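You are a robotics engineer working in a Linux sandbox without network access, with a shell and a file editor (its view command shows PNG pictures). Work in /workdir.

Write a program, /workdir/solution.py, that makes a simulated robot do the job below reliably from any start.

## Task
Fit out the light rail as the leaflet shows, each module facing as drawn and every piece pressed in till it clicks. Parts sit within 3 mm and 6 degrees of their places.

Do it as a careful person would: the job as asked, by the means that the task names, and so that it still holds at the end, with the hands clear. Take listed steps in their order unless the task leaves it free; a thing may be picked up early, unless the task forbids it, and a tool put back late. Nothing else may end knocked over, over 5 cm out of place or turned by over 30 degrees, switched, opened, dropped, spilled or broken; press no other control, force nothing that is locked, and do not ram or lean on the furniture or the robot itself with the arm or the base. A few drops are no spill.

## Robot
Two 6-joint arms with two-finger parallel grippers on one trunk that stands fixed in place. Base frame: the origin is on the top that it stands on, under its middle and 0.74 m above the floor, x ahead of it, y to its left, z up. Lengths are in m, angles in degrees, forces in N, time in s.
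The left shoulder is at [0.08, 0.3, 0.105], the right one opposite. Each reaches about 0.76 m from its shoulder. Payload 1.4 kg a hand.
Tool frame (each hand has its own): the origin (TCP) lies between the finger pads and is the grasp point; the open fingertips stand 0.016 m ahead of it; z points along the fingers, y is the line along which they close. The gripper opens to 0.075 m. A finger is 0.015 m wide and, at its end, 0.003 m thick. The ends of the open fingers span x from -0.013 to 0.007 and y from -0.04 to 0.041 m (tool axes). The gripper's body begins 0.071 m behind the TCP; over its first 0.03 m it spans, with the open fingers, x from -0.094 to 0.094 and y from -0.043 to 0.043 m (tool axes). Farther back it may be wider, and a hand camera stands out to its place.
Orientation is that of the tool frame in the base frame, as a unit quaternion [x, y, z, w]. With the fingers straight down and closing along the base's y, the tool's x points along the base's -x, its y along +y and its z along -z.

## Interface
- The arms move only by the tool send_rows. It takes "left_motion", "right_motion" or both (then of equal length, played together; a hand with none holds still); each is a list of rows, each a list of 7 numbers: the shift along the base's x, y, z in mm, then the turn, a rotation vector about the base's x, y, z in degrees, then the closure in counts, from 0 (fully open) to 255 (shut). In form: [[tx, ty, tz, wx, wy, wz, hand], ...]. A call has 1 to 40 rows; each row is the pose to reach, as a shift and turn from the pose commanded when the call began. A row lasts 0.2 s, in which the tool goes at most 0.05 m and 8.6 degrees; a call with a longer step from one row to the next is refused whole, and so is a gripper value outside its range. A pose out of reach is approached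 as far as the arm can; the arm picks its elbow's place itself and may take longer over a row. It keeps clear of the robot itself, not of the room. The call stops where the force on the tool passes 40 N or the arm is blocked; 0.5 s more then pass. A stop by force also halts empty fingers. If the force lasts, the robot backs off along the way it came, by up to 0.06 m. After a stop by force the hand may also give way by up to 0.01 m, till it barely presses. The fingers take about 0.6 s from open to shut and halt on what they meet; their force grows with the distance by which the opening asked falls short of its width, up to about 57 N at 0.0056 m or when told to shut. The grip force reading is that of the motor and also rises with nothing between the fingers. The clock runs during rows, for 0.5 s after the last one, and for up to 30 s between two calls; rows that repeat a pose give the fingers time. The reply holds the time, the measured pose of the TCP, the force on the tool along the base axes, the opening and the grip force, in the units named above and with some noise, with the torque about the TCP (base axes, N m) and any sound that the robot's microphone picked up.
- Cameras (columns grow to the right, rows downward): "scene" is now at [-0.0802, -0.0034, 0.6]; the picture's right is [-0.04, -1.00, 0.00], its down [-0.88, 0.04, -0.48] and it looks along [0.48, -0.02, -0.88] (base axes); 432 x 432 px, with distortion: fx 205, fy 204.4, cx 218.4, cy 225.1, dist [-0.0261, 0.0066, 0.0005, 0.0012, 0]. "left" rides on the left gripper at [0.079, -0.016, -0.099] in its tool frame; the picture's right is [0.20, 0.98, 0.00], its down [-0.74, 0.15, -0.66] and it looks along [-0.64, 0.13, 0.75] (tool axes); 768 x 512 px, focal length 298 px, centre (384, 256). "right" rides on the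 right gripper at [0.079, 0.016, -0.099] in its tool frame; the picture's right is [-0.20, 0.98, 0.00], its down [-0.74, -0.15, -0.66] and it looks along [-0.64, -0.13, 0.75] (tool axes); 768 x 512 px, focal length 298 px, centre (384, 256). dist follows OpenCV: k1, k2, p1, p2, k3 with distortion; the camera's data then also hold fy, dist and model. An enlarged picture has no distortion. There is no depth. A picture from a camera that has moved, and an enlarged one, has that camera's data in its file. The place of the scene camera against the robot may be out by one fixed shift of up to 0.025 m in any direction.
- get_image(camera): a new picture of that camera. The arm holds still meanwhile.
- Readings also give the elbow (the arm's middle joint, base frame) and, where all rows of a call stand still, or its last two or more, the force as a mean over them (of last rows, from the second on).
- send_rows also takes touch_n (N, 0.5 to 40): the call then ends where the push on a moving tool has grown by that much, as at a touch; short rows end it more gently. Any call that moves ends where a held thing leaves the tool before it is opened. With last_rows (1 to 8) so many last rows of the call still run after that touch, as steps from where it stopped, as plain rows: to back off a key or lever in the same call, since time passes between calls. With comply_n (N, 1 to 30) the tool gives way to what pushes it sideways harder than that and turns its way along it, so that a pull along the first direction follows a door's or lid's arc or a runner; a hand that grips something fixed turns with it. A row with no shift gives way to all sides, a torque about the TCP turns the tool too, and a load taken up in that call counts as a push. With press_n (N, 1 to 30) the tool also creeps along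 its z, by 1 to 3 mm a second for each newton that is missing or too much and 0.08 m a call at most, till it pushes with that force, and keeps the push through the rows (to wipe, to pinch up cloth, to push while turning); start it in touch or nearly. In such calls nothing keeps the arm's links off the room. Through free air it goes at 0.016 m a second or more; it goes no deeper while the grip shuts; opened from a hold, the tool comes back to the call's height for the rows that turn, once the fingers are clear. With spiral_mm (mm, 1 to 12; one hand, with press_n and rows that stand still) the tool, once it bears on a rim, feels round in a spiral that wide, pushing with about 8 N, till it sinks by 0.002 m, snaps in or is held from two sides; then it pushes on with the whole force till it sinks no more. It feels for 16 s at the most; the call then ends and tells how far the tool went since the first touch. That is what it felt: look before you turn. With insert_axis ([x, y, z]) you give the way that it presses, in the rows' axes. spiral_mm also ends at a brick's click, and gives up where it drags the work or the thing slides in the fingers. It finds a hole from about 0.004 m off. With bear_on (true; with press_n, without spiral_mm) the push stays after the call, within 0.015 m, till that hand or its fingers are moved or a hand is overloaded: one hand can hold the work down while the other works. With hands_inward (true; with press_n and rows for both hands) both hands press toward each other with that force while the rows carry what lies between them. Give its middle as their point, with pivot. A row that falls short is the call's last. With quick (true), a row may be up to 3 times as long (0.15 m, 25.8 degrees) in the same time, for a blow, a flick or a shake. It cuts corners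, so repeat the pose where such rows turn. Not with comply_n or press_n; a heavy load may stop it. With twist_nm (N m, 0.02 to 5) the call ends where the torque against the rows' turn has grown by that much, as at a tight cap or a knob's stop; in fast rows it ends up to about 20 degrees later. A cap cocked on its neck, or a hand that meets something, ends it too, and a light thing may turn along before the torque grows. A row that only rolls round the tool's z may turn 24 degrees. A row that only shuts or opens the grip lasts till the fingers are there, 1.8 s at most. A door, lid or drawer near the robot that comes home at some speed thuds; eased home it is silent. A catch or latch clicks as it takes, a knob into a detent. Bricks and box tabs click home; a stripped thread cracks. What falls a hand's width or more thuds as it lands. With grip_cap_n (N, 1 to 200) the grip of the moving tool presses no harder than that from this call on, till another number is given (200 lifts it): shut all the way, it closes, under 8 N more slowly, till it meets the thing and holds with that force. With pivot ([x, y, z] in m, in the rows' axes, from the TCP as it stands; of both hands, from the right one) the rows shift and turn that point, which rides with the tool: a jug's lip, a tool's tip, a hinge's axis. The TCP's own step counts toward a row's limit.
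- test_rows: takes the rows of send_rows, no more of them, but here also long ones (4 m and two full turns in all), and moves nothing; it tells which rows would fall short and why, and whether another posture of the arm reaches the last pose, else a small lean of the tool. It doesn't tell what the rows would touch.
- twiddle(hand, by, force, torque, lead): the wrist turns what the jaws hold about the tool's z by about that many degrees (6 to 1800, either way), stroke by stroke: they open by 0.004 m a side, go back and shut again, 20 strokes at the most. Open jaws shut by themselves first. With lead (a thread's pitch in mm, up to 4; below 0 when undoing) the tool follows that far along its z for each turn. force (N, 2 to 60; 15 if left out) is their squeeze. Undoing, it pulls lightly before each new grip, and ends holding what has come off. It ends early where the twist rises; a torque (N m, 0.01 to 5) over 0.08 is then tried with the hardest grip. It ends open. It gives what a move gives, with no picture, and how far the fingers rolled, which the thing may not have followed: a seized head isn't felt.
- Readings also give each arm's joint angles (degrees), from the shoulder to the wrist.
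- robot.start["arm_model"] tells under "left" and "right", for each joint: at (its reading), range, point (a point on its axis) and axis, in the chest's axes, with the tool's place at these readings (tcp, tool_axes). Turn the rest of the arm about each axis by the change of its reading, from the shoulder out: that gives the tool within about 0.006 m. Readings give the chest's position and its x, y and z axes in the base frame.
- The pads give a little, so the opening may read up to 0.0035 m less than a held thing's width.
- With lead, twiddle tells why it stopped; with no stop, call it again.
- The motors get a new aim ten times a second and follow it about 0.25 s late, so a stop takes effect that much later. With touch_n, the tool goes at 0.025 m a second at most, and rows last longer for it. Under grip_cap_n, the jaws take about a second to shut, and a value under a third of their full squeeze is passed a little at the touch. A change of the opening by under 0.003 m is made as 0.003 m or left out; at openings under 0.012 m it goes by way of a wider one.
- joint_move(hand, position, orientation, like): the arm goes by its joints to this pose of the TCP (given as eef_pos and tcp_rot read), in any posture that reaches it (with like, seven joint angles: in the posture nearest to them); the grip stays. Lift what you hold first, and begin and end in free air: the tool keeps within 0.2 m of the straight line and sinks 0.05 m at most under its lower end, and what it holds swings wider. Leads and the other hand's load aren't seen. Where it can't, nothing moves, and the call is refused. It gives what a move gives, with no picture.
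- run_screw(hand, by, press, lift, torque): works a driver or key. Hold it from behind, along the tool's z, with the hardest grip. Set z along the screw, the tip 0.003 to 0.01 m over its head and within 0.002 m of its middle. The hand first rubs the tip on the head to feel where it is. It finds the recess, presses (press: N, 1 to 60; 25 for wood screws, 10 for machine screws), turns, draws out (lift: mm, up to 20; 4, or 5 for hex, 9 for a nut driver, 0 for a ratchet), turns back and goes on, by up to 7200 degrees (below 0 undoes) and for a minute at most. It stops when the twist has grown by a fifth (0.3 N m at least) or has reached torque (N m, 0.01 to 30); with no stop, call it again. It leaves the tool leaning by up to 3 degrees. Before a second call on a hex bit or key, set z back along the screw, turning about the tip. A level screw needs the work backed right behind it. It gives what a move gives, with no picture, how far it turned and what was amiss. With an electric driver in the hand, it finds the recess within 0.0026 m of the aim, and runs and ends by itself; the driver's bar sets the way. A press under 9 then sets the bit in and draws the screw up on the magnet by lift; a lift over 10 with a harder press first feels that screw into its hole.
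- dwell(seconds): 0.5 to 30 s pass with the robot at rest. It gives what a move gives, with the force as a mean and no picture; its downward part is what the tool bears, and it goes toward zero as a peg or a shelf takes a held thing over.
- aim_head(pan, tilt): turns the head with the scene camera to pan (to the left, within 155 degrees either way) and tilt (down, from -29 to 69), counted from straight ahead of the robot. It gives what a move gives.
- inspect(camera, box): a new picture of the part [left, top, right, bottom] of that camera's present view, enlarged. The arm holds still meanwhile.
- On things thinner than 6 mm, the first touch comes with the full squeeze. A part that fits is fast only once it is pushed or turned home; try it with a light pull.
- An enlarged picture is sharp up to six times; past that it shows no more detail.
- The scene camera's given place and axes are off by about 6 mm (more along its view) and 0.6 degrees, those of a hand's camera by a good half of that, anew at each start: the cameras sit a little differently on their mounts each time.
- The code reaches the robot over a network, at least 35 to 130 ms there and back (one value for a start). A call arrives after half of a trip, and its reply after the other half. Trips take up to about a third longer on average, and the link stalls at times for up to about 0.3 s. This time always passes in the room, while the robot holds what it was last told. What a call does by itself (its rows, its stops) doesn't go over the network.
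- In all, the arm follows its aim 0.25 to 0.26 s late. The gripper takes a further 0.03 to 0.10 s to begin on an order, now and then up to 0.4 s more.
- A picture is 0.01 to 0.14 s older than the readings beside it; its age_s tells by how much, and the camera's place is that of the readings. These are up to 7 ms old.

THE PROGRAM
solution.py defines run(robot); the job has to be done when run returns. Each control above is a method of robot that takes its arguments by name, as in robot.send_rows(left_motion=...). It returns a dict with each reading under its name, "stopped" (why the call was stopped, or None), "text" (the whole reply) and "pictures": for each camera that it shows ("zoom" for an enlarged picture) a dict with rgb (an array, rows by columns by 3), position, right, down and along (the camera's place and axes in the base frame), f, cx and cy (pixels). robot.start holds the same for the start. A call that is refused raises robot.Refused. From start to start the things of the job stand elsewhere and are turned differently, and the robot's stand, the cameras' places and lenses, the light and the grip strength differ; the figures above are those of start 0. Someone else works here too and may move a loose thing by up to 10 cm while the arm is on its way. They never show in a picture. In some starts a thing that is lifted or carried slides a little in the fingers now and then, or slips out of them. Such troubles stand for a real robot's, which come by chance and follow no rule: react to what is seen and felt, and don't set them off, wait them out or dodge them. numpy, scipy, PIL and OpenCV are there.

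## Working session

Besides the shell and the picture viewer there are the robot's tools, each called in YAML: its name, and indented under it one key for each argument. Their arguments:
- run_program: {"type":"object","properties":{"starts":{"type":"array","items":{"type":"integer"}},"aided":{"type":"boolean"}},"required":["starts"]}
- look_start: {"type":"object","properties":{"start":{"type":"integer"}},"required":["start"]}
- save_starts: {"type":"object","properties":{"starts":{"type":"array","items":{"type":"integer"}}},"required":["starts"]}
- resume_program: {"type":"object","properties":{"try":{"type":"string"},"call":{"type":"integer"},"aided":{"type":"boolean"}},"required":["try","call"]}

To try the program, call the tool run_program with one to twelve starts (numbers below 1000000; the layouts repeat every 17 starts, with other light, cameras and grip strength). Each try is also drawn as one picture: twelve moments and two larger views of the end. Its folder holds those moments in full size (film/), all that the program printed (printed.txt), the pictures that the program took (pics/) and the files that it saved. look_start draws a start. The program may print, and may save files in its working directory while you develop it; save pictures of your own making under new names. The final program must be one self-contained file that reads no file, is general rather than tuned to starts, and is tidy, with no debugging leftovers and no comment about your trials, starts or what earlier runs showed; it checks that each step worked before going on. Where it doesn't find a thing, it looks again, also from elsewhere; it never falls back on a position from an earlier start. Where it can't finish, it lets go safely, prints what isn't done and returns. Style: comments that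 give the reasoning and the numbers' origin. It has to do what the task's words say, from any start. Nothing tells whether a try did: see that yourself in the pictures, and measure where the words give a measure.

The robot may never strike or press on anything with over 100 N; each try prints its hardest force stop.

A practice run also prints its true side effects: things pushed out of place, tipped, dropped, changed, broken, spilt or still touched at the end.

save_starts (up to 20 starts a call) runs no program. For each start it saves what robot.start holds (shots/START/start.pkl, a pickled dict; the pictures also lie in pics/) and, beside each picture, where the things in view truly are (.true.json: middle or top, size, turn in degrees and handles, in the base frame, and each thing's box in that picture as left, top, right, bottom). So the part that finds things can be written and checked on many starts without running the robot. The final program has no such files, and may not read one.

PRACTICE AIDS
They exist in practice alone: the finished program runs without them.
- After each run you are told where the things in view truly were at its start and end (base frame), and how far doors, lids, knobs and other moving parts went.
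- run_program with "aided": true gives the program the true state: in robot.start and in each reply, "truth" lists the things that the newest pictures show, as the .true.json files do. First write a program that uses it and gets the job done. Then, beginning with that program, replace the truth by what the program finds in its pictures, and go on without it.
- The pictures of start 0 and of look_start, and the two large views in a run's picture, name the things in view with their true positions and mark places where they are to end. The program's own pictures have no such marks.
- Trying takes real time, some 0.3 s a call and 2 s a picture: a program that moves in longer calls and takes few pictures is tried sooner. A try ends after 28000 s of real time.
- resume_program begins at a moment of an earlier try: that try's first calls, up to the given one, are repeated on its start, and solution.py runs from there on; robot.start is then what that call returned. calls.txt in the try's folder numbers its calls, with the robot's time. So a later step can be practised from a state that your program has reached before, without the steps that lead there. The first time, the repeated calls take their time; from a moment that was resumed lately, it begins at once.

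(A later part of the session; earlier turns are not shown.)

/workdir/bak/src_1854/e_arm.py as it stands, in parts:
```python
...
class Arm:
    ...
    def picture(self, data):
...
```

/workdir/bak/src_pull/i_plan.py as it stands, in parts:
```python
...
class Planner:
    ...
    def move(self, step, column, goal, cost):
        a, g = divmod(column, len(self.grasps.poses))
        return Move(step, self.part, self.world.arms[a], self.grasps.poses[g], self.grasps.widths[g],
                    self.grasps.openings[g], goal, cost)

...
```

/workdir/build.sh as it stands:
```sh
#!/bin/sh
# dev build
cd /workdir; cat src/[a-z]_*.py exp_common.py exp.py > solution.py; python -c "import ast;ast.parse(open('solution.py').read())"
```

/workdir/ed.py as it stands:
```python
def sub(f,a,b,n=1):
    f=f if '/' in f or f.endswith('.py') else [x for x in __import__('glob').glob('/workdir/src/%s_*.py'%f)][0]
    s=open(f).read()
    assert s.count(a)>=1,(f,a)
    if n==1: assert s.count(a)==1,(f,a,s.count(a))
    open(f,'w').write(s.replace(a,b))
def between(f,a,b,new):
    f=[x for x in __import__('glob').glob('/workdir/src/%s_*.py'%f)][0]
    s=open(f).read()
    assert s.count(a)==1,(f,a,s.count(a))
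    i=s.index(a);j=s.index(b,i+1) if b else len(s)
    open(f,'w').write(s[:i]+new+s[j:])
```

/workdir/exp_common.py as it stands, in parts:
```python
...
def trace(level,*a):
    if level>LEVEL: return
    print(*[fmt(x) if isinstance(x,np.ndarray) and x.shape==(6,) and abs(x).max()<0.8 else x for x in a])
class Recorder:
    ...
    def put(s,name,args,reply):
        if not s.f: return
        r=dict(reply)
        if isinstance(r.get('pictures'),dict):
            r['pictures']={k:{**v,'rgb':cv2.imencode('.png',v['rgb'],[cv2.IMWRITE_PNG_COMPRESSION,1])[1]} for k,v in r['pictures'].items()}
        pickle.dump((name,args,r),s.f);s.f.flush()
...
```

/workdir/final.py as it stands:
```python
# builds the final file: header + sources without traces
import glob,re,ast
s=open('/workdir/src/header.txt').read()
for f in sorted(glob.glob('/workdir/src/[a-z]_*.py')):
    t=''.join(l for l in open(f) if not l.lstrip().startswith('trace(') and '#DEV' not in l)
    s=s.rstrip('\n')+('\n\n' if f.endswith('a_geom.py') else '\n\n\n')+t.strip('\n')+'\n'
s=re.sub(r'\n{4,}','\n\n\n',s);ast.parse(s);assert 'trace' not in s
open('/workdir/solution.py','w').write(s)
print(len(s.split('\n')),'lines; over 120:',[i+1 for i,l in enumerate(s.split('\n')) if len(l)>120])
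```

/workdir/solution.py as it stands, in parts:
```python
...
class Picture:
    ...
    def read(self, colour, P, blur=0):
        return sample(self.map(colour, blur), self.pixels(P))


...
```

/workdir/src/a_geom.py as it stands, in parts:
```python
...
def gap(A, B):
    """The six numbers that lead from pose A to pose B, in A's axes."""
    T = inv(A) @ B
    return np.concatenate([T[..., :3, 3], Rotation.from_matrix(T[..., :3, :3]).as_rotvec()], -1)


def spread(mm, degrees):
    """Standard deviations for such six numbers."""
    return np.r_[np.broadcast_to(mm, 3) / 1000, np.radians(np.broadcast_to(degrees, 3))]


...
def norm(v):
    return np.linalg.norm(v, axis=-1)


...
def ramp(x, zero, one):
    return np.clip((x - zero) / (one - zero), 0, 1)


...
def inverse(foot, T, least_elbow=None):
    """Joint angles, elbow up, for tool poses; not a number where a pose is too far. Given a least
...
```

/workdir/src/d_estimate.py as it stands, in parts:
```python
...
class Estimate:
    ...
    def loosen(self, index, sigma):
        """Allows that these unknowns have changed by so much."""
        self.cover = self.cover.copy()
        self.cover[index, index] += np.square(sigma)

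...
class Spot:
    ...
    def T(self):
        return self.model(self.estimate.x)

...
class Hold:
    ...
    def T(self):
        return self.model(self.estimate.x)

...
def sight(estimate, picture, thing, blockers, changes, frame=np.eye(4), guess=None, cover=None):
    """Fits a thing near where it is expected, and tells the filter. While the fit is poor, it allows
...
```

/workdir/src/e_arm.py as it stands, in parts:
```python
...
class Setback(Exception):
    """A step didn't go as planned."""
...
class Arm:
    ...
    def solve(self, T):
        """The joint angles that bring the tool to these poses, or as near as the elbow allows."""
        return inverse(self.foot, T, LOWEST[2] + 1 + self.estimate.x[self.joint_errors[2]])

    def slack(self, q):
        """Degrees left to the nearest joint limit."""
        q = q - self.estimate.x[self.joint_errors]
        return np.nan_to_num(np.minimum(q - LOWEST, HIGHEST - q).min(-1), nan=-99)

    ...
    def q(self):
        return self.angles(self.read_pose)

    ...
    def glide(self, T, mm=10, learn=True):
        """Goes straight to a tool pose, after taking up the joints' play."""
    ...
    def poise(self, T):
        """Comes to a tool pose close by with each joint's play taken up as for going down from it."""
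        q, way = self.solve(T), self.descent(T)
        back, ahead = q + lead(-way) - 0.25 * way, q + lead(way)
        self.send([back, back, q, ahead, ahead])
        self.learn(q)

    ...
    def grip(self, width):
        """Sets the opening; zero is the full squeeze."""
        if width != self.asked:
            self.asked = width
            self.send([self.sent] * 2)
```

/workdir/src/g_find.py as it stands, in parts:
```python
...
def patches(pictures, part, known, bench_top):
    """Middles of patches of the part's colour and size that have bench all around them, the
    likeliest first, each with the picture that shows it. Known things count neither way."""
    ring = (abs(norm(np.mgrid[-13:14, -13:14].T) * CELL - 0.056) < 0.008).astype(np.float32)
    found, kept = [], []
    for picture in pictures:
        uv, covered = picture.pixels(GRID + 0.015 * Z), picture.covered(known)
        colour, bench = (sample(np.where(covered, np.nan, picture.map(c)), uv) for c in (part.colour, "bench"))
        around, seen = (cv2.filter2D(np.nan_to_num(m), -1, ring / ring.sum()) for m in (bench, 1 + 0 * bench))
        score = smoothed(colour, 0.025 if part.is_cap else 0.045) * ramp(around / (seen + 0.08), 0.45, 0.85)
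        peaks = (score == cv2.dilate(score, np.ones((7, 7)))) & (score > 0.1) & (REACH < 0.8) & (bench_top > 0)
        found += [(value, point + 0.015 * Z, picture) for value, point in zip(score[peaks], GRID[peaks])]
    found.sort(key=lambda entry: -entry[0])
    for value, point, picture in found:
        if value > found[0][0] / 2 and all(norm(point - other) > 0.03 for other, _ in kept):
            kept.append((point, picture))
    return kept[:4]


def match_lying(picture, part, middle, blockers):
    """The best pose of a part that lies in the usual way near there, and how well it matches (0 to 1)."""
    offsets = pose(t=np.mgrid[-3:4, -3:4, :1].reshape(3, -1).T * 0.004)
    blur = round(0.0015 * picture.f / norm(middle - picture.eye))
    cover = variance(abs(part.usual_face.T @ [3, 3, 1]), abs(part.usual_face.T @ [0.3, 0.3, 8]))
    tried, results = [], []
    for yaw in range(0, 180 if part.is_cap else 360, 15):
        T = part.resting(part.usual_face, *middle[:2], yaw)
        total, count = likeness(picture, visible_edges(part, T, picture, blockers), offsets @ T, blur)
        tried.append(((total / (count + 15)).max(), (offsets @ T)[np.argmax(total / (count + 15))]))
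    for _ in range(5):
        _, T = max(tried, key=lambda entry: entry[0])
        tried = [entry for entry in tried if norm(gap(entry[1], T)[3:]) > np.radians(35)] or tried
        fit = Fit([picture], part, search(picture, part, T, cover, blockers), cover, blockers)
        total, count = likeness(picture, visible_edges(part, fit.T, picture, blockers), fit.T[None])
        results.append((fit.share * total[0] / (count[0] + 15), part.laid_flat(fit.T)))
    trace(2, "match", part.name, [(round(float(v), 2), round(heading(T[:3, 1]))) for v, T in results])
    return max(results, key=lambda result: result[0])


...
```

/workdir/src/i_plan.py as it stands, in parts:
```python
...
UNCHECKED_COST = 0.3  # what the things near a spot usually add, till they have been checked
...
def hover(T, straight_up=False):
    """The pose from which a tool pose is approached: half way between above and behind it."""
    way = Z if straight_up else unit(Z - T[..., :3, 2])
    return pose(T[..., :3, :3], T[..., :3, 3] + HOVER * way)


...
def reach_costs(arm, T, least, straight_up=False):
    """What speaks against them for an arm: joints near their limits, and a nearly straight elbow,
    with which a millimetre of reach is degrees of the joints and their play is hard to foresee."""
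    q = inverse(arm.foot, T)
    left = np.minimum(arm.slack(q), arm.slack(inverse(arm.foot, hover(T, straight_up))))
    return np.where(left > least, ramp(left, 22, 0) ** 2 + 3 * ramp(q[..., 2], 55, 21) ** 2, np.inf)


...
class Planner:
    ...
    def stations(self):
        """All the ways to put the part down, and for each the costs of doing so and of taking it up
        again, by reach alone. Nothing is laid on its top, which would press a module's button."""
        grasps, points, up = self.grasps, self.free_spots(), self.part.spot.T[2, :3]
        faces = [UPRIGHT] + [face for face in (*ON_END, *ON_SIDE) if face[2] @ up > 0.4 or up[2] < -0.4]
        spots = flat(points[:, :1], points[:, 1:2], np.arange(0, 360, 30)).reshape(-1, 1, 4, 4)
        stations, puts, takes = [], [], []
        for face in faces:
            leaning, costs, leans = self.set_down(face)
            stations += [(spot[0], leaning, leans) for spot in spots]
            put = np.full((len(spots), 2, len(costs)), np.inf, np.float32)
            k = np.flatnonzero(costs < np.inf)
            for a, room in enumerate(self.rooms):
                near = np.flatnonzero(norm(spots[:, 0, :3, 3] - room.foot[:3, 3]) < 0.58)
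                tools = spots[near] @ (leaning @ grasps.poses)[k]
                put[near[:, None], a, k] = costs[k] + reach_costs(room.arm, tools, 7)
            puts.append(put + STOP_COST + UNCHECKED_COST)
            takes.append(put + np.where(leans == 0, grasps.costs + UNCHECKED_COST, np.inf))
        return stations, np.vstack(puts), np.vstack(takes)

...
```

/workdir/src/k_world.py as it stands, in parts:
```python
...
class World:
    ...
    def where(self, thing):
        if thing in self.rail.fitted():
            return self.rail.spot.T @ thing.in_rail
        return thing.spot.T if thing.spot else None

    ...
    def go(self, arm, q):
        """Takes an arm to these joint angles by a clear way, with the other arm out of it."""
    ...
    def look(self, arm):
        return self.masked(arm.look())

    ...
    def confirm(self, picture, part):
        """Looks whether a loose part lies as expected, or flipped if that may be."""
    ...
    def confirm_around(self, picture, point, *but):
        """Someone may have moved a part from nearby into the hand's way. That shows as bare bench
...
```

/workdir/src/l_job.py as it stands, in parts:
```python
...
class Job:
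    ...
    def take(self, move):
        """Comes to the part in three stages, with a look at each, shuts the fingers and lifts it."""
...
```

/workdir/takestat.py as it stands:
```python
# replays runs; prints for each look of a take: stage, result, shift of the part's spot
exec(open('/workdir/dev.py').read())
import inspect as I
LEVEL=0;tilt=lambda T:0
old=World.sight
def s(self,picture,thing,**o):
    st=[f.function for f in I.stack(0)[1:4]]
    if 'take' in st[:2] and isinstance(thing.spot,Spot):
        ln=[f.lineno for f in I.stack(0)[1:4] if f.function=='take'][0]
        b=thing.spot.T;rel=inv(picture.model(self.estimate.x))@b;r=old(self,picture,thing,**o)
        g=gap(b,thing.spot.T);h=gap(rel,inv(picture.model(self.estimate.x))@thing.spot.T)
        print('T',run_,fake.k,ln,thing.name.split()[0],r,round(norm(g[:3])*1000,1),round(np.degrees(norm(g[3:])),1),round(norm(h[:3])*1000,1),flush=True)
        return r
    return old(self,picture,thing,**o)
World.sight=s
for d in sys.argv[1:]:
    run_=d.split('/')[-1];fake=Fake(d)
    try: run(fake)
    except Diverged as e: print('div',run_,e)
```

```bash
cd /workdir && export OMP_NUM_THREADS=1 && python - <<'E'
from ed import *
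sub('g','''    trace(2, "match", part.name,''','''    picture.maps.clear()          # to spare memory
    trace(2, "match", part.name,''')
sub('g','''        around, seen = (cv2.filter2D(''','''        picture.maps.clear()      # to spare memory
        around, seen = (cv2.filter2D(''')
sub('i','''                tools = spots[near] @ (leaning @ grasps.poses)[k]
                put[near[:, None], a, k] = costs[k] + reach_costs(room.arm, tools, 7)
''','''                for some in np.array_split(near, 10):
                    tools = spots[some] @ (leaning @ grasps.poses)[k]
                    put[some[:, None], a, k] = costs[k] + reach_costs(room.arm, tools, 7)
''')
sub('i','''            takes.append(put + np.where(leans == 0, grasps.costs + UNCHECKED_COST, np.inf))
''','''            takes.append(put + np.float32(np.where(leans == 0, grasps.costs + UNCHECKED_COST, np.inf)))
''')
E
python memprof.py runs/047_start146 | tail -2 & python memprof.py runs/048_start171 | tail -2; wait
```

```text
All eight parts have snapped into the rail.
runs/047_start146 (own, total) {'bench_map': (18, 55), 'guess_leaflet': (14, 58), 'guess_rail': (89, 133), 'search': (56, 143), 'sight': (67, 143), 'patches': (15, 105), 'match_lying': (33, 106), 'find_parts': (63, 115), 'go': (3, 55), 'calibrate': (37, 74), 'viewpoint': (11, 60), 'survey': (133, 133), 'checked': (14, 33), 'stations': (121, 123), 'by_way_of_bench': (121, 123), 'match_fallen': (136, 194), 'refind': (192, 194)} rss over base 216
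All eight parts have snapped into the rail.
runs/048_start171 (own, total) {'bench_map': (18, 55), 'guess_leaflet': (13, 57), 'guess_rail': (84, 128), 'search': (50, 144), 'sight': (72, 144), 'patches': (12, 123), 'match_lying': (16, 124), 'find_parts': (59, 144), 'go': (2, 39), 'calibrate': (40, 76), 'viewpoint': (12, 43), 'survey': (144, 144), 'checked': (16, 32), 'stations': (69, 71), 'by_way_of_bench': (69, 71), 'match_fallen': (136, 187), 'refind': (186, 187)} rss over base 218
```

```bash
cd /workdir && export OMP_NUM_THREADS=1 && python - <<'E'
from ed import *
between('l','''    def take(self, move):''','''        arm.grip(0)
        trace(1, "grip"''','''    def take(self, move):
        """Comes to the part in three stages, with a look at each, shuts the fingers and lifts it."""
        world, arm, part, planned = self.world, move.arm, move.part, move.part.spot.T

        def target():
            """The looks correct its place by a few millimetres. If it has been moved, the grasp may
            have no room there, and it may be moving yet."""
            if norm(gap(planned, part.spot.T)[:3]) > 0.012:
                raise Setback(f"the {part.name} has been moved")
            return part.spot.T @ move.grasp

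        arm.grip(move.opening)
        world.go(arm, arm.solve(hover(target())))
        world.estimate.loosen(part.spot.index, spread(1, 1)[part.spot.free])
        picture = world.look(arm)
        world.confirm(picture, part)
        world.confirm_around(picture, part.spot.T[:3, 3], part)
        if arm.slack(inverse(arm.foot, target())) < 0:
            raise Setback("seen from close by, that grasp is out of reach")
        arm.glide((target() + hover(target())) / 2)
        world.confirm(world.look(arm), part)
        arm.glide(target())
        for tolerance in (0.0013, 0.0015, 0.002, 0.0025, 0.003, 0.003):
            world.sight(world.look(arm), part)
            miss = (arm.tool - target())[:3, 3]
            trace(1, "take", miss * 1000)
            # A stretched arm is less exact, and its slanted fingers have more of the part to hold.
            if norm(miss * [0.6, 0.6, 1]) < tolerance + 0.002 * ramp(arm.q[2], 60, 30):
                break
            arm.poise(target())
        else:
            raise Setback("the fingers don't get round it")
''')
E
python final.py && ./build.sh && cp -r src bak/src_r049; python takestat.py runs/048_start151 | tail -3 & python takestat.py runs/048_start152 | tail -1; wait
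```

```text
2369 lines; over 120: []
T 048_start151 130 136 green True 30.8 5.2 43.9
Setback: the green module has been moved
div 048_start151 call 132 send_rows
All eight parts have snapped into the rail.
```

run_program:
  starts: [151,162,157,158,159,160,161,163]
  aided: true

```text
start 151: the program ran to its end; ended at 676 s after 450 calls; force stops 1, the hardest at 40 N; side effects: none; picture: runs/049_start151/film.png
truly, at the start (base frame, m): feed module middle [0.225, -0.057, 0.013], turned -38.0 degrees; green light module middle [0.287, -0.203, 0.016], turned -2.0 degrees; red light module middle [0.269, 0.318, 0.016], turned -4.0 degrees; white light module middle [0.075, 0.097, 0.016], turned 74.0 degrees; yellow light module middle [0.577, 0.56, 0.016], turned -57.0 degrees; purple light module middle [0.324, 0.113, 0.016], turned 72.0 degrees; end cap middle [0.539, 0.401, 0.011], turned -67.0 degrees; end cap middle [0.516, 0.266, 0.011], turned -67.0 degrees; light rail leaflet middle [0.561, -0.025, 0.133], turned -145.0 degrees
truly, at the end (base frame, m): feed module middle [0.417, 0.297, 0.021], turned -135.0 degrees; green light module middle [0.373, 0.253, 0.024], turned -135.0 degrees; red light module middle [0.33, 0.209, 0.024], turned -135.0 degrees; white light module middle [0.286, 0.165, 0.024], turned -135.0 degrees; yellow light module middle [0.242, 0.122, 0.024], turned -135.0 degrees; purple light module middle [0.198, 0.078, 0.024], turned -135.0 degrees; end cap middle [0.167, 0.046, 0.023], turned 45.0 degrees; end cap middle [0.448, 0.328, 0.023], turned -135.0 degrees
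DONE {'the left arm stopped: stopped in row 4 (left ': 1} real 430

start 162: the program ran to its end; ended at 670 s after 469 calls; force stops 0; side effects: none; picture: runs/049_start162/film.png
truly, at the start (base frame, m): feed module middle [0.264, 0.038, 0.013], turned -30.0 degrees; green light module middle [0.337, -0.062, 0.016], turned 143.0 degrees; red light module middle [0.624, 0.449, 0.016], turned -159.0 degrees; white light module middle [0.056, 0.109, 0.016], turned 73.0 degrees; yellow light module middle [0.598, 0.669, 0.016], turned -44.0 degrees; purple light module middle [0.348, 0.328, 0.016], turned 144.0 degrees; end cap middle [0.425, 0.413, 0.011], turned -54.0 degrees; end cap middle [0.525, 0.278, 0.011], turned -93.0 degrees; light rail leaflet middle [0.645, 0.064, 0.133], turned -154.0 degrees
truly, at the end (base frame, m): feed module middle [0.488, 0.368, 0.021], turned -135.0 degrees; green light module middle [0.444, 0.323, 0.024], turned -135.0 degrees; red light module middle [0.4, 0.28, 0.024], turned -135.0 degrees; white light module middle [0.357, 0.236, 0.024], turned -135.0 degrees; yellow light module middle [0.312, 0.192, 0.024], turned -135.0 degrees; purple light module middle [0.269, 0.148, 0.024], turned -135.0 degrees; end cap middle [0.238, 0.117, 0.023], turned 45.0 degrees; end cap middle [0.519, 0.399, 0.023], turned -135.0 degrees
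DONE {'the left arm stopped: stopped in row 5 (left ': 1} real 458

start 157: the program ran to its end; ended at 720 s after 496 calls; force stops 1, the hardest at 40 N; side effects: none; picture: runs/049_start157/film.png
truly, at the start (base frame, m): feed module middle [0.084, 0.081, 0.013], turned -5.0 degrees; green light module middle [0.115, -0.139, 0.016], turned 0.0 degrees; red light module middle [0.415, 0.193, 0.016], turned -24.0 degrees; white light module middle [0.177, -0.237, 0.016], turned -155.0 degrees; yellow light module middle [0.207, 0.16, 0.016], turned -145.0 degrees; purple light module middle [0.278, 0.08, 0.016], turned -144.0 degrees; end cap middle [0.211, -0.013, 0.011], turned -108.0 degrees; end cap middle [0.034, -0.087, 0.011], turned -97.0 degrees; light rail leaflet middle [0.538, -0.045, 0.133], turned -117.0 degrees
truly, at the end (base frame, m): feed module middle [0.346, 0.226, 0.022], turned -135.0 degrees; green light module middle [0.302, 0.182, 0.025], turned -135.0 degrees; red light module middle [0.259, 0.138, 0.024], turned -135.0 degrees; white light module middle [0.215, 0.094, 0.024], turned -135.0 degrees; yellow light module middle [0.171, 0.051, 0.024], turned -135.0 degrees; purple light module middle [0.127, 0.007, 0.024], turned -135.0 degrees; end cap middle [0.377, 0.257, 0.024], turned -136.0 degrees; end cap middle [0.096, -0.024, 0.023], turned -135.0 degrees
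DONE {'the left arm stopped: stopped in row 4 (left ': 1} real 472

start 158: the program ran to its end; ended at 637 s after 431 calls; force stops 0; side effects: none; picture: runs/049_start158/film.png
truly, at the start (base frame, m): feed module middle [0.247, -0.16, 0.013], turned -131.0 degrees; green light module middle [-0.044, 0.149, 0.016], turned 101.0 degrees; red light module middle [0.245, 0.269, 0.016], turned -80.0 degrees; white light module middle [0.331, 0.13, 0.016], turned 131.0 degrees; yellow light module middle [0.625, 0.195, 0.016], turned 10.0 degrees; purple light module middle [0.453, 0.044, 0.016], turned 79.0 degrees; end cap middle [0.494, 0.481, 0.011], turned 106.0 degrees; end cap middle [0.307, 0.024, 0.011], turned 138.0 degrees; light rail leaflet middle [0.536, -0.091, 0.133], turned -135.0 degrees
truly, at the end (base frame, m): feed module middle [0.417, 0.297, 0.021], turned -135.0 degrees; green light module middle [0.374, 0.253, 0.024], turned -135.0 degrees; red light module middle [0.33, 0.209, 0.025], turned -135.0 degrees; white light module middle [0.286, 0.166, 0.024], turned -135.0 degrees; yellow light module middle [0.242, 0.122, 0.024], turned -135.0 degrees; purple light module middle [0.198, 0.078, 0.024], turned -135.0 degrees; end cap middle [0.167, 0.047, 0.023], turned 45.0 degrees; end cap middle [0.448, 0.328, 0.023], turned 45.0 degrees
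DONE {"the feed module isn't where it was": 1} real 416

start 159: the program ran to its end; ended at 706 s after 493 calls; force stops 0; side effects: none; picture: runs/049_start159/film.png
truly, at the start (base frame, m): feed module middle [0.38, -0.286, 0.013], turned 92.0 degrees; green light module middle [0.166, -0.496, 0.016], turned -6.0 degrees; red light module middle [0.297, -0.072, 0.016], turned -149.0 degrees; white light module middle [0.327, -0.496, 0.016], turned -45.0 degrees; yellow light module middle [0.21, 0.16, 0.016], turned -138.0 degrees; purple light module middle [0.166, -0.016, 0.016], turned -125.0 degrees; end cap middle [0.294, -0.22, 0.011], turned -12.0 degrees; end cap middle [0.339, 0.043, 0.011], turned 103.0 degrees; light rail leaflet middle [0.572, -0.056, 0.133], turned -97.0 degrees
truly, at the end (base frame, m): feed module middle [0.235, 0.055, 0.021], turned -90.0 degrees; green light module middle [0.235, -0.007, 0.024], turned -90.0 degrees; red light module middle [0.235, -0.069, 0.024], turned -90.0 degrees; white light module middle [0.235, -0.131, 0.024], turned -90.0 degrees; yellow light module middle [0.235, -0.193, 0.024], turned -90.0 degrees; purple light module middle [0.235, -0.255, 0.024], turned -90.0 degrees; end cap middle [0.235, -0.299, 0.023], turned -90.0 degrees; end cap middle [0.235, 0.099, 0.023], turned -90.0 degrees
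DONE {'the right arm stopped: stopped in row 22 (rig': 1} real 471

start 160: the program ran to its end; ended at 665 s after 404 calls; force stops 0; side effects: none; picture: runs/049_start160/film.png
truly, at the start (base frame, m): feed module middle [0.377, 0.07, 0.013], turned -37.0 degrees; green light module middle [0.119, -0.053, 0.016], turned 170.0 degrees; red light module middle [0.082, -0.456, 0.016], turned -164.0 degrees; white light module middle [0.162, 0.126, 0.016], turned 167.0 degrees; yellow light module middle [0.233, -0.612, 0.016], turned 68.0 degrees; purple light module middle [0.002, -0.596, 0.016], turned 141.0 degrees; end cap middle [0.306, -0.291, 0.011], turned 109.0 degrees; end cap middle [0.402, -0.116, 0.011], turned 115.0 degrees
truly, at the end (base frame, m): feed module middle [0.215, -0.405, 0.021], turned 90.0 degrees; green light module middle [0.215, -0.343, 0.024], turned 90.0 degrees; red light module middle [0.215, -0.281, 0.024], turned 90.0 degrees; white light module middle [0.215, -0.219, 0.024], turned 90.0 degrees; yellow light module middle [0.215, -0.157, 0.024], turned 90.0 degrees; purple light module middle [0.215, -0.095, 0.024], turned 90.0 degrees; end cap middle [0.215, -0.449, 0.023], turned 90.0 degrees; end cap middle [0.215, -0.051, 0.023], turned -90.0 degrees
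DONE {} real 411

start 161: the program ran to its end; ended at 735 s after 508 calls; force stops 0; side effects: none; picture: runs/049_start161/film.png
truly, at the start (base frame, m): feed module middle [0.175, 0.062, 0.013], turned -19.0 degrees; green light module middle [0.382, 0.015, 0.016], turned -122.0 degrees; red light module middle [0.46, 0.418, 0.016], turned -138.0 degrees; white light module middle [0.438, 0.225, 0.016], turned 101.0 degrees; yellow light module middle [0.675, 0.348, 0.016], turned 93.0 degrees; purple light module middle [0.284, 0.317, 0.016], turned -77.0 degrees; end cap middle [0.544, 0.288, 0.011], turned 117.0 degrees; end cap middle [0.565, 0.2, 0.011], turned 90.0 degrees; light rail leaflet middle [0.634, -0.018, 0.133], turned -138.0 degrees
truly, at the end (base frame, m): feed module middle [0.488, 0.367, 0.021], turned -135.0 degrees; green light module middle [0.444, 0.324, 0.024], turned -135.0 degrees; red light module middle [0.4, 0.28, 0.024], turned -135.0 degrees; white light module middle [0.357, 0.236, 0.024], turned -135.0 degrees; yellow light module middle [0.313, 0.192, 0.024], turned -135.0 degrees; purple light module middle [0.269, 0.149, 0.024], turned -135.0 degrees; end cap middle [0.238, 0.118, 0.023], turned 45.0 degrees; end cap middle [0.519, 0.398, 0.023], turned -135.0 degrees
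DONE {} real 499

start 163: the program ran to its end; ended at 762 s after 487 calls; force stops 0; side effects: none; picture: runs/049_start163/film.png
truly, at the start (base frame, m): feed module middle [0.188, -0.633, 0.013], turned -72.0 degrees; green light module middle [0.346, -0.623, 0.016], turned -26.0 degrees; red light module middle [0.376, -0.205, 0.016], turned -92.0 degrees; white light module middle [0.184, -0.366, 0.016], turned 92.0 degrees; yellow light module middle [0.312, 0.091, 0.016], turned 138.0 degrees; purple light module middle [0.223, 0.154, 0.016], turned -103.0 degrees; end cap middle [0.409, -0.063, 0.011], turned -121.0 degrees; end cap middle [0.372, -0.324, 0.011], turned -158.0 degrees; light rail leaflet middle [0.592, -0.27, 0.133], turned -86.0 degrees
truly, at the end (base frame, m): feed module middle [0.235, -0.045, 0.021], turned -90.0 degrees; green light module middle [0.235, -0.107, 0.024], turned -90.0 degrees; red light module middle [0.235, -0.169, 0.024], turned -90.0 degrees; white light module middle [0.235, -0.231, 0.024], turned -90.0 degrees; yellow light module middle [0.235, -0.293, 0.024], turned -90.0 degrees; purple light module middle [0.235, -0.355, 0.024], turned -90.0 degrees; end cap middle [0.235, -0.001, 0.023], turned 90.0 degrees; end cap middle [0.235, -0.399, 0.023], turned 90.0 degrees
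DONE {} real 491
```

```bash
cd /workdir && export OMP_NUM_THREADS=1 && python chk.py 049; cat chk.py; python final.py && cp solution.py bak/final_a.py && grep -n -i "open(\|pickle\|truth\|trace\|DEV\|start [0-9]\|layout\|trial" solution.py; python - <<'E'
import ast,builtins
src=open('/workdir/solution.py').read();t=ast.parse(src)
names=[n.id for n in ast.walk(t) if isinstance(n,ast.Name) and isinstance(n.ctx,ast.Load)]+[n.attr for n in ast.walk(t) if isinstance(n,ast.Attribute) and isinstance(n.ctx,ast.Load)]
defs=[n.name for n in ast.walk(t) if isinstance(n,(ast.FunctionDef,ast.ClassDef))]+[x.id for n in t.body if isinstance(n,ast.Assign) for g in n.targets for x in ast.walk(g) if isinstance(x,ast.Name)]
print('unused',[d for d in defs if d not in names and not d.startswith('__')])
for f in ast.walk(t):
    if isinstance(f,ast.FunctionDef):
        st={n.id for n in ast.walk(f) if isinstance(n,ast.Name) and isinstance(n.ctx,ast.Store)};ld={n.id for n in ast.walk(f) if isinstance(n,ast.Name) and isinstance(n.ctx,ast.Load)}
        if st-ld-{'_'}: print('unused local',f.name,st-ld-{'_'})
E
```

```text
049_start151 ok  mm 0.6 deg 1 snaps 8 
049_start157 ok  mm 1.5 deg 2 snaps 8 
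049_start158 ok  mm 1.1 deg 1 snaps 8 
049_start159 ok  mm 0.5 deg 0 snaps 8 
049_start160 ok  mm 0.5 deg 0 snaps 8 
049_start161 ok  mm 0.7 deg 1 snaps 8 
049_start162 ok  mm 0.7 deg 1 snaps 8 
049_start163 ok  mm 0.5 deg 0 snaps 8 
# python chk.py 044 ... : checks the last true poses in aided runs against the ideal row
import pickle,sys,glob,numpy as np
ORDER=['feed','green','red','white','yellow','purple']
for d in sorted(sum([glob.glob('/workdir/runs/%s*'%a) for a in sys.argv[1:]],[])):
    f=open(d+'/replay.pkl','rb');last={};caps=[];F=0;snaps=0;other=set()
    while True:
        try: name,a,r=pickle.load(f)
        except EOFError: break
        for t in r.get('truth',[]):
            if t['name'].startswith('end'): caps.append(t)
            else: last[t['name'].split()[0]]=t
        for l in r.get('text','').split('\n'):
            if 'heard' in l:
                if 'snap' in l: snaps+=1
                else: other.add(l[:40])
    P=np.array([last[k]['centre'] for k in ORDER]);mid=P[:,:2].mean(0);u=P[5,:2]-P[0,:2];u/=np.linalg.norm(u);yaw=np.degrees(np.arctan2(u[1],u[0]))
    worst=[0,0]
    def note(t,x,z,mod):
        e=np.linalg.norm(np.r_[mid+x*u,z]-t['centre'])*1000;a=abs((t['yaw']-yaw+mod/2)%mod-mod/2)
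        worst[0]=max(worst[0],e);worst[1]=max(worst[1],a,t.get('tilt',0))
    for i,k in enumerate(ORDER): note(last[k],(i-2.5)*0.062,0.0205 if i==0 else 0.024,360)
    for x in (-0.199,0.199):
        near=[t for t in caps if np.linalg.norm(mid+x*u-t['centre'][:2])<0.02]
        note(near[-1],x,0.023,180) if near else worst.__setitem__(0,99)
    print(d[-12:],'ok ' if worst[0]<2.5 and worst[1]<4 and snaps==8 else 'BAD','mm %.1f deg %.0f snaps'%tuple(worst),snaps,other or '')
2369 lines; over 120: []
83:    """Standard deviations for such six numbers."""
800:        """Takes in a measured pose, unless it is over seven standard deviations off."""
894:        trial = copy.copy(estimate)
895:        trial.loosen(*change)
896:        doubt = 2 * trial.doubt(model, index) + variance(0.7, 0.3) if cover is None else cover
903:        if fit.share > needed and fit.count >= least and trial.update(
905:            best, needed = trial, fit.share + 0.05 + 3 / fit.count
unused ['run']
```

run_program:
  starts: [200,201,202,203,204,205,206,207,208]

```text
start 200: the program ran to its end; ended at 766 s after 514 calls; force stops 0; side effects: none; picture: runs/050_start200/film.png
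truly, at the start (base frame, m): feed module middle [0.106, 0.027, 0.013], turned 47.0 degrees; green light module middle [0.199, 0.0, 0.016], turned -119.0 degrees; red light module middle [0.548, 0.502, 0.016], turned 82.0 degrees; white light module middle [0.486, 0.209, 0.016], turned 97.0 degrees; yellow light module middle [0.327, 0.283, 0.016], turned -141.0 degrees; purple light module middle [0.636, 0.391, 0.016], turned -35.0 degrees; end cap middle [0.724, 0.439, 0.011], turned 176.0 degrees; end cap middle [0.39, 0.106, 0.011], turned 166.0 degrees; light rail leaflet middle [0.568, 0.011, 0.133], turned -128.0 degrees
truly, at the end (base frame, m): feed module middle [0.488, 0.367, 0.021], turned -135.0 degrees; green light module middle [0.444, 0.324, 0.024], turned -135.0 degrees; red light module middle [0.4, 0.28, 0.024], turned -135.0 degrees; white light module middle [0.356, 0.236, 0.024], turned -135.0 degrees; yellow light module middle [0.312, 0.192, 0.024], turned -135.0 degrees; purple light module middle [0.268, 0.148, 0.024], turned -135.0 degrees; end cap middle [0.238, 0.118, 0.023], turned -135.0 degrees; end cap middle [0.519, 0.399, 0.023], turned 45.0 degrees
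Setback: the left arm stopped: stopped in row 6 (left hand): the held thing left the tool; the commanded pose is now the measured one
All eight parts have snapped into the rail.

start 201: the program ran to its end; ended at 727 s after 465 calls; force stops 1, the hardest at 40 N; side effects: none; picture: runs/050_start201/film.png
truly, at the start (base frame, m): feed module middle [0.334, -0.127, 0.013], turned -106.0 degrees; green light module middle [0.107, 0.153, 0.016], turned 21.0 degrees; red light module middle [0.015, 0.655, 0.016], turned 158.0 degrees; white light module middle [0.354, 0.336, 0.016], turned 51.0 degrees; yellow light module middle [0.176, 0.465, 0.016], turned 17.0 degrees; purple light module middle [0.33, 0.528, 0.016], turned 150.0 degrees; end cap middle [0.341, 0.186, 0.011], turned -108.0 degrees; end cap middle [0.294, 0.05, 0.011], turned -156.0 degrees; light rail leaflet middle [0.552, 0.383, 0.133], turned -104.0 degrees
truly, at the end (base frame, m): feed module middle [0.235, 0.455, 0.021], turned -90.0 degrees; green light module middle [0.235, 0.393, 0.024], turned -90.0 degrees; red light module middle [0.235, 0.331, 0.024], turned -90.0 degrees; white light module middle [0.235, 0.269, 0.024], turned -90.0 degrees; yellow light module middle [0.235, 0.207, 0.024], turned -90.0 degrees; purple light module middle [0.235, 0.145, 0.024], turned -90.0 degrees; end cap middle [0.235, 0.499, 0.023], turned -90.0 degrees; end cap middle [0.235, 0.101, 0.023], turned 90.0 degrees; light rail leaflet middle [0.552, 0.383, 0.133], turned -104.0 degrees
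All eight parts have snapped into the rail.

start 202: the program ran to its end; ended at 755 s after 492 calls; force stops 1, the hardest at 40 N; side effects: none; picture: runs/050_start202/film.png
truly, at the start (base frame, m): feed module middle [0.225, -0.057, 0.013], turned -38.0 degrees; green light module middle [0.287, -0.203, 0.016], turned -2.0 degrees; red light module middle [0.269, 0.318, 0.016], turned -4.0 degrees; white light module middle [0.075, 0.097, 0.016], turned 74.0 degrees; yellow light module middle [0.577, 0.56, 0.016], turned -57.0 degrees; purple light module middle [0.324, 0.113, 0.016], turned 72.0 degrees; end cap middle [0.539, 0.401, 0.011], turned -67.0 degrees; end cap middle [0.516, 0.266, 0.011], turned -67.0 degrees; light rail leaflet middle [0.561, -0.025, 0.133], turned -145.0 degrees
truly, at the end (base frame, m): feed module middle [0.417, 0.297, 0.021], turned -135.0 degrees; green light module middle [0.373, 0.253, 0.024], turned -135.0 degrees; red light module middle [0.33, 0.209, 0.024], turned -135.0 degrees; white light module middle [0.286, 0.166, 0.024], turned -135.0 degrees; yellow light module middle [0.242, 0.122, 0.024], turned -135.0 degrees; purple light module middle [0.198, 0.078, 0.024], turned -135.0 degrees; end cap middle [0.167, 0.046, 0.023], turned 45.0 degrees; end cap middle [0.448, 0.328, 0.023], turned -135.0 degrees
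Setback: the left arm stopped: stopped in row 5 (left hand): the held thing left the tool; the commanded pose is now the measured one
Setback: the left arm stopped: stopped in row 6 (left hand): the held thing left the tool; the commanded pose is now the measured one
All eight parts have snapped into the rail.

start 203: the program ran to its end; ended at 617 s after 418 calls; force stops 0; side effects: none; picture: runs/050_start203/film.png
truly, at the start (base frame, m): feed module middle [0.025, -0.123, 0.013], turned -70.0 degrees; green light module middle [0.308, 0.078, 0.016], turned 37.0 degrees; red light module middle [0.262, 0.282, 0.016], turned 54.0 degrees; white light module middle [0.477, 0.207, 0.016], turned -145.0 degrees; yellow light module middle [0.379, 0.371, 0.016], turned -148.0 degrees; purple light module middle [0.543, 0.289, 0.016], turned 89.0 degrees; end cap middle [0.48, 0.396, 0.011], turned 88.0 degrees; end cap middle [0.177, -0.017, 0.011], turned -55.0 degrees; light rail leaflet middle [0.529, -0.051, 0.133], turned -120.0 degrees
truly, at the end (base frame, m): feed module middle [0.417, 0.297, 0.021], turned -135.0 degrees; green light module middle [0.373, 0.253, 0.024], turned -135.0 degrees; red light module middle [0.329, 0.209, 0.024], turned -135.0 degrees; white light module middle [0.286, 0.166, 0.024], turned -135.0 degrees; yellow light module middle [0.242, 0.122, 0.024], turned -135.0 degrees; purple light module middle [0.198, 0.078, 0.024], turned -135.0 degrees; end cap middle [0.448, 0.328, 0.024], turned -135.0 degrees; end cap middle [0.167, 0.047, 0.023], turned 45.0 degrees
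All eight parts have snapped into the rail.

start 204: the program ran to its end; ended at 758 s after 481 calls; force stops 0; side effects: none; picture: runs/050_start204/film.png
truly, at the start (base frame, m): feed module middle [0.735, 0.383, 0.013], turned 100.0 degrees; green light module middle [0.541, 0.495, 0.016], turned -39.0 degrees; red light module middle [0.315, -0.045, 0.016], turned 165.0 degrees; white light module middle [0.284, 0.225, 0.016], turned 48.0 degrees; yellow light module middle [0.115, 0.045, 0.016], turned 155.0 degrees; purple light module middle [0.163, -0.184, 0.016], turned -179.0 degrees; end cap middle [0.24, 0.146, 0.011], turned 100.0 degrees; end cap middle [0.163, 0.184, 0.011], turned 19.0 degrees; light rail leaflet middle [0.266, 0.544, 0.133], turned 36.0 degrees
truly, at the end (base frame, m): feed module middle [0.29, 0.127, 0.021], turned 45.0 degrees; green light module middle [0.333, 0.171, 0.024], turned 45.0 degrees; red light module middle [0.378, 0.215, 0.024], turned 45.0 degrees; white light module middle [0.421, 0.259, 0.024], turned 45.0 degrees; yellow light module middle [0.465, 0.302, 0.024], turned 45.0 degrees; purple light module middle [0.509, 0.346, 0.024], turned 45.0 degrees; end cap middle [0.54, 0.378, 0.023], turned -135.0 degrees; end cap middle [0.259, 0.096, 0.023], turned 45.0 degrees; light rail leaflet middle [0.266, 0.544, 0.133], turned 36.0 degrees
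All eight parts have snapped into the rail.

start 205: the program ran to its end; ended at 753 s after 514 calls; force stops 0; side effects: none; picture: runs/050_start205/film.png
truly, at the start (base frame, m): feed module middle [0.698, 0.454, 0.013], turned 132.0 degrees; green light module middle [0.65, 0.261, 0.016], turned 127.0 degrees; red light module middle [0.123, -0.017, 0.016], turned 100.0 degrees; white light module middle [0.35, 0.262, 0.016], turned 165.0 degrees; yellow light module middle [0.367, -0.14, 0.016], turned 67.0 degrees; purple light module middle [0.251, -0.243, 0.016], turned 64.0 degrees; end cap middle [0.155, 0.079, 0.011], turned 67.0 degrees; end cap middle [0.325, 0.157, 0.011], turned 96.0 degrees; light rail leaflet middle [0.301, 0.507, 0.133], turned 52.0 degrees
truly, at the end (base frame, m): feed module middle [0.361, 0.057, 0.021], turned 45.0 degrees; green light module middle [0.404, 0.1, 0.024], turned 45.0 degrees; red light module middle [0.448, 0.144, 0.024], turned 45.0 degrees; white light module middle [0.492, 0.188, 0.025], turned 45.0 degrees; yellow light module middle [0.536, 0.232, 0.025], turned 45.0 degrees; purple light module middle [0.58, 0.275, 0.025], turned 45.0 degrees; end cap middle [0.33, 0.026, 0.024], turned -135.0 degrees; end cap middle [0.611, 0.307, 0.024], turned 45.0 degrees; light rail leaflet middle [0.306, 0.518, 0.133], turned 50.0 degrees
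All eight parts have snapped into the rail.

start 206: the program ran to its end; ended at 697 s after 431 calls; force stops 0; side effects: none; picture: runs/050_start206/film.png
truly, at the start (base frame, m): feed module middle [0.229, -0.478, 0.013], turned -153.0 degrees; green light module middle [0.32, -0.471, 0.016], turned 71.0 degrees; red light module middle [0.362, 0.109, 0.016], turned 67.0 degrees; white light module middle [0.374, -0.58, 0.016], turned 20.0 degrees; yellow light module middle [0.14, 0.194, 0.016], turned 161.0 degrees; purple light module middle [0.322, 0.264, 0.016], turned -103.0 degrees; end cap middle [0.336, -0.162, 0.011], turned 106.0 degrees; end cap middle [0.137, -0.412, 0.011], turned 58.0 degrees; light rail leaflet middle [0.546, -0.245, 0.133], turned -88.0 degrees
truly, at the end (base frame, m): feed module middle [0.235, 0.005, 0.021], turned -90.0 degrees; green light module middle [0.235, -0.057, 0.024], turned -90.0 degrees; red light module middle [0.235, -0.119, 0.024], turned -90.0 degrees; white light module middle [0.235, -0.181, 0.025], turned -90.0 degrees; yellow light module middle [0.235, -0.243, 0.024], turned -90.0 degrees; purple light module middle [0.235, -0.305, 0.025], turned -90.0 degrees; end cap middle [0.235, 0.049, 0.023], turned -90.0 degrees; end cap middle [0.235, -0.349, 0.023], turned 90.0 degrees
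Setback: the yellow module isn't where it was
All eight parts have snapped into the rail.

start 207: the program ran to its end; ended at 638 s after 427 calls; force stops 0; side effects: none; picture: runs/050_start207/film.png
truly, at the start (base frame, m): feed module middle [0.221, -0.075, 0.013], turned 144.0 degrees; green light module middle [0.114, -0.143, 0.016], turned 109.0 degrees; red light module middle [0.523, 0.716, 0.016], turned 74.0 degrees; white light module middle [0.372, 0.04, 0.016], turned -74.0 degrees; yellow light module middle [0.532, 0.546, 0.016], turned -177.0 degrees; purple light module middle [0.329, 0.332, 0.016], turned -91.0 degrees; end cap middle [0.422, 0.15, 0.011], turned 101.0 degrees; end cap middle [0.178, 0.014, 0.011], turned -70.0 degrees; light rail leaflet middle [0.633, -0.029, 0.133], turned -130.0 degrees
truly, at the end (base frame, m): feed module middle [0.488, 0.368, 0.021], turned -135.0 degrees; green light module middle [0.444, 0.324, 0.024], turned -135.0 degrees; red light module middle [0.4, 0.28, 0.024], turned -135.0 degrees; white light module middle [0.357, 0.236, 0.024], turned -135.0 degrees; yellow light module middle [0.313, 0.192, 0.024], turned -135.0 degrees; purple light module middle [0.269, 0.148, 0.024], turned -135.0 degrees; end cap middle [0.238, 0.117, 0.023], turned -135.0 degrees; end cap middle [0.519, 0.399, 0.023], turned -134.0 degrees
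All eight parts have snapped into the rail.

start 208: the program ran to its end; ended at 793 s after 539 calls; force stops 1, the hardest at 40 N; side effects: none; picture: runs/050_start208/film.png
truly, at the start (base frame, m): feed module middle [0.084, 0.081, 0.013], turned -5.0 degrees; green light module middle [0.115, -0.139, 0.016], turned 0.0 degrees; red light module middle [0.415, 0.193, 0.016], turned -24.0 degrees; white light module middle [0.177, -0.237, 0.016], turned -155.0 degrees; yellow light module middle [0.207, 0.16, 0.016], turned -145.0 degrees; purple light module middle [0.278, 0.08, 0.016], turned -144.0 degrees; end cap middle [0.211, -0.013, 0.011], turned -108.0 degrees; end cap middle [0.034, -0.087, 0.011], turned -97.0 degrees; light rail leaflet middle [0.538, -0.045, 0.133], turned -117.0 degrees
truly, at the end (base frame, m): feed module middle [0.347, 0.226, 0.021], turned -135.0 degrees; green light module middle [0.303, 0.182, 0.024], turned -135.0 degrees; red light module middle [0.259, 0.138, 0.024], turned -135.0 degrees; white light module middle [0.215, 0.094, 0.024], turned -135.0 degrees; yellow light module middle [0.171, 0.051, 0.024], turned -135.0 degrees; purple light module middle [0.127, 0.007, 0.024], turned -135.0 degrees; end cap middle [0.378, 0.257, 0.023], turned -135.0 degrees; end cap middle [0.096, -0.024, 0.023], turned -135.0 degrees
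Setback: the left arm stopped: stopped in row 6 (left hand): the held thing left the tool; the commanded pose is now the measured one
Setback: it didn't snap in
All eight parts have snapped into the rail.
```

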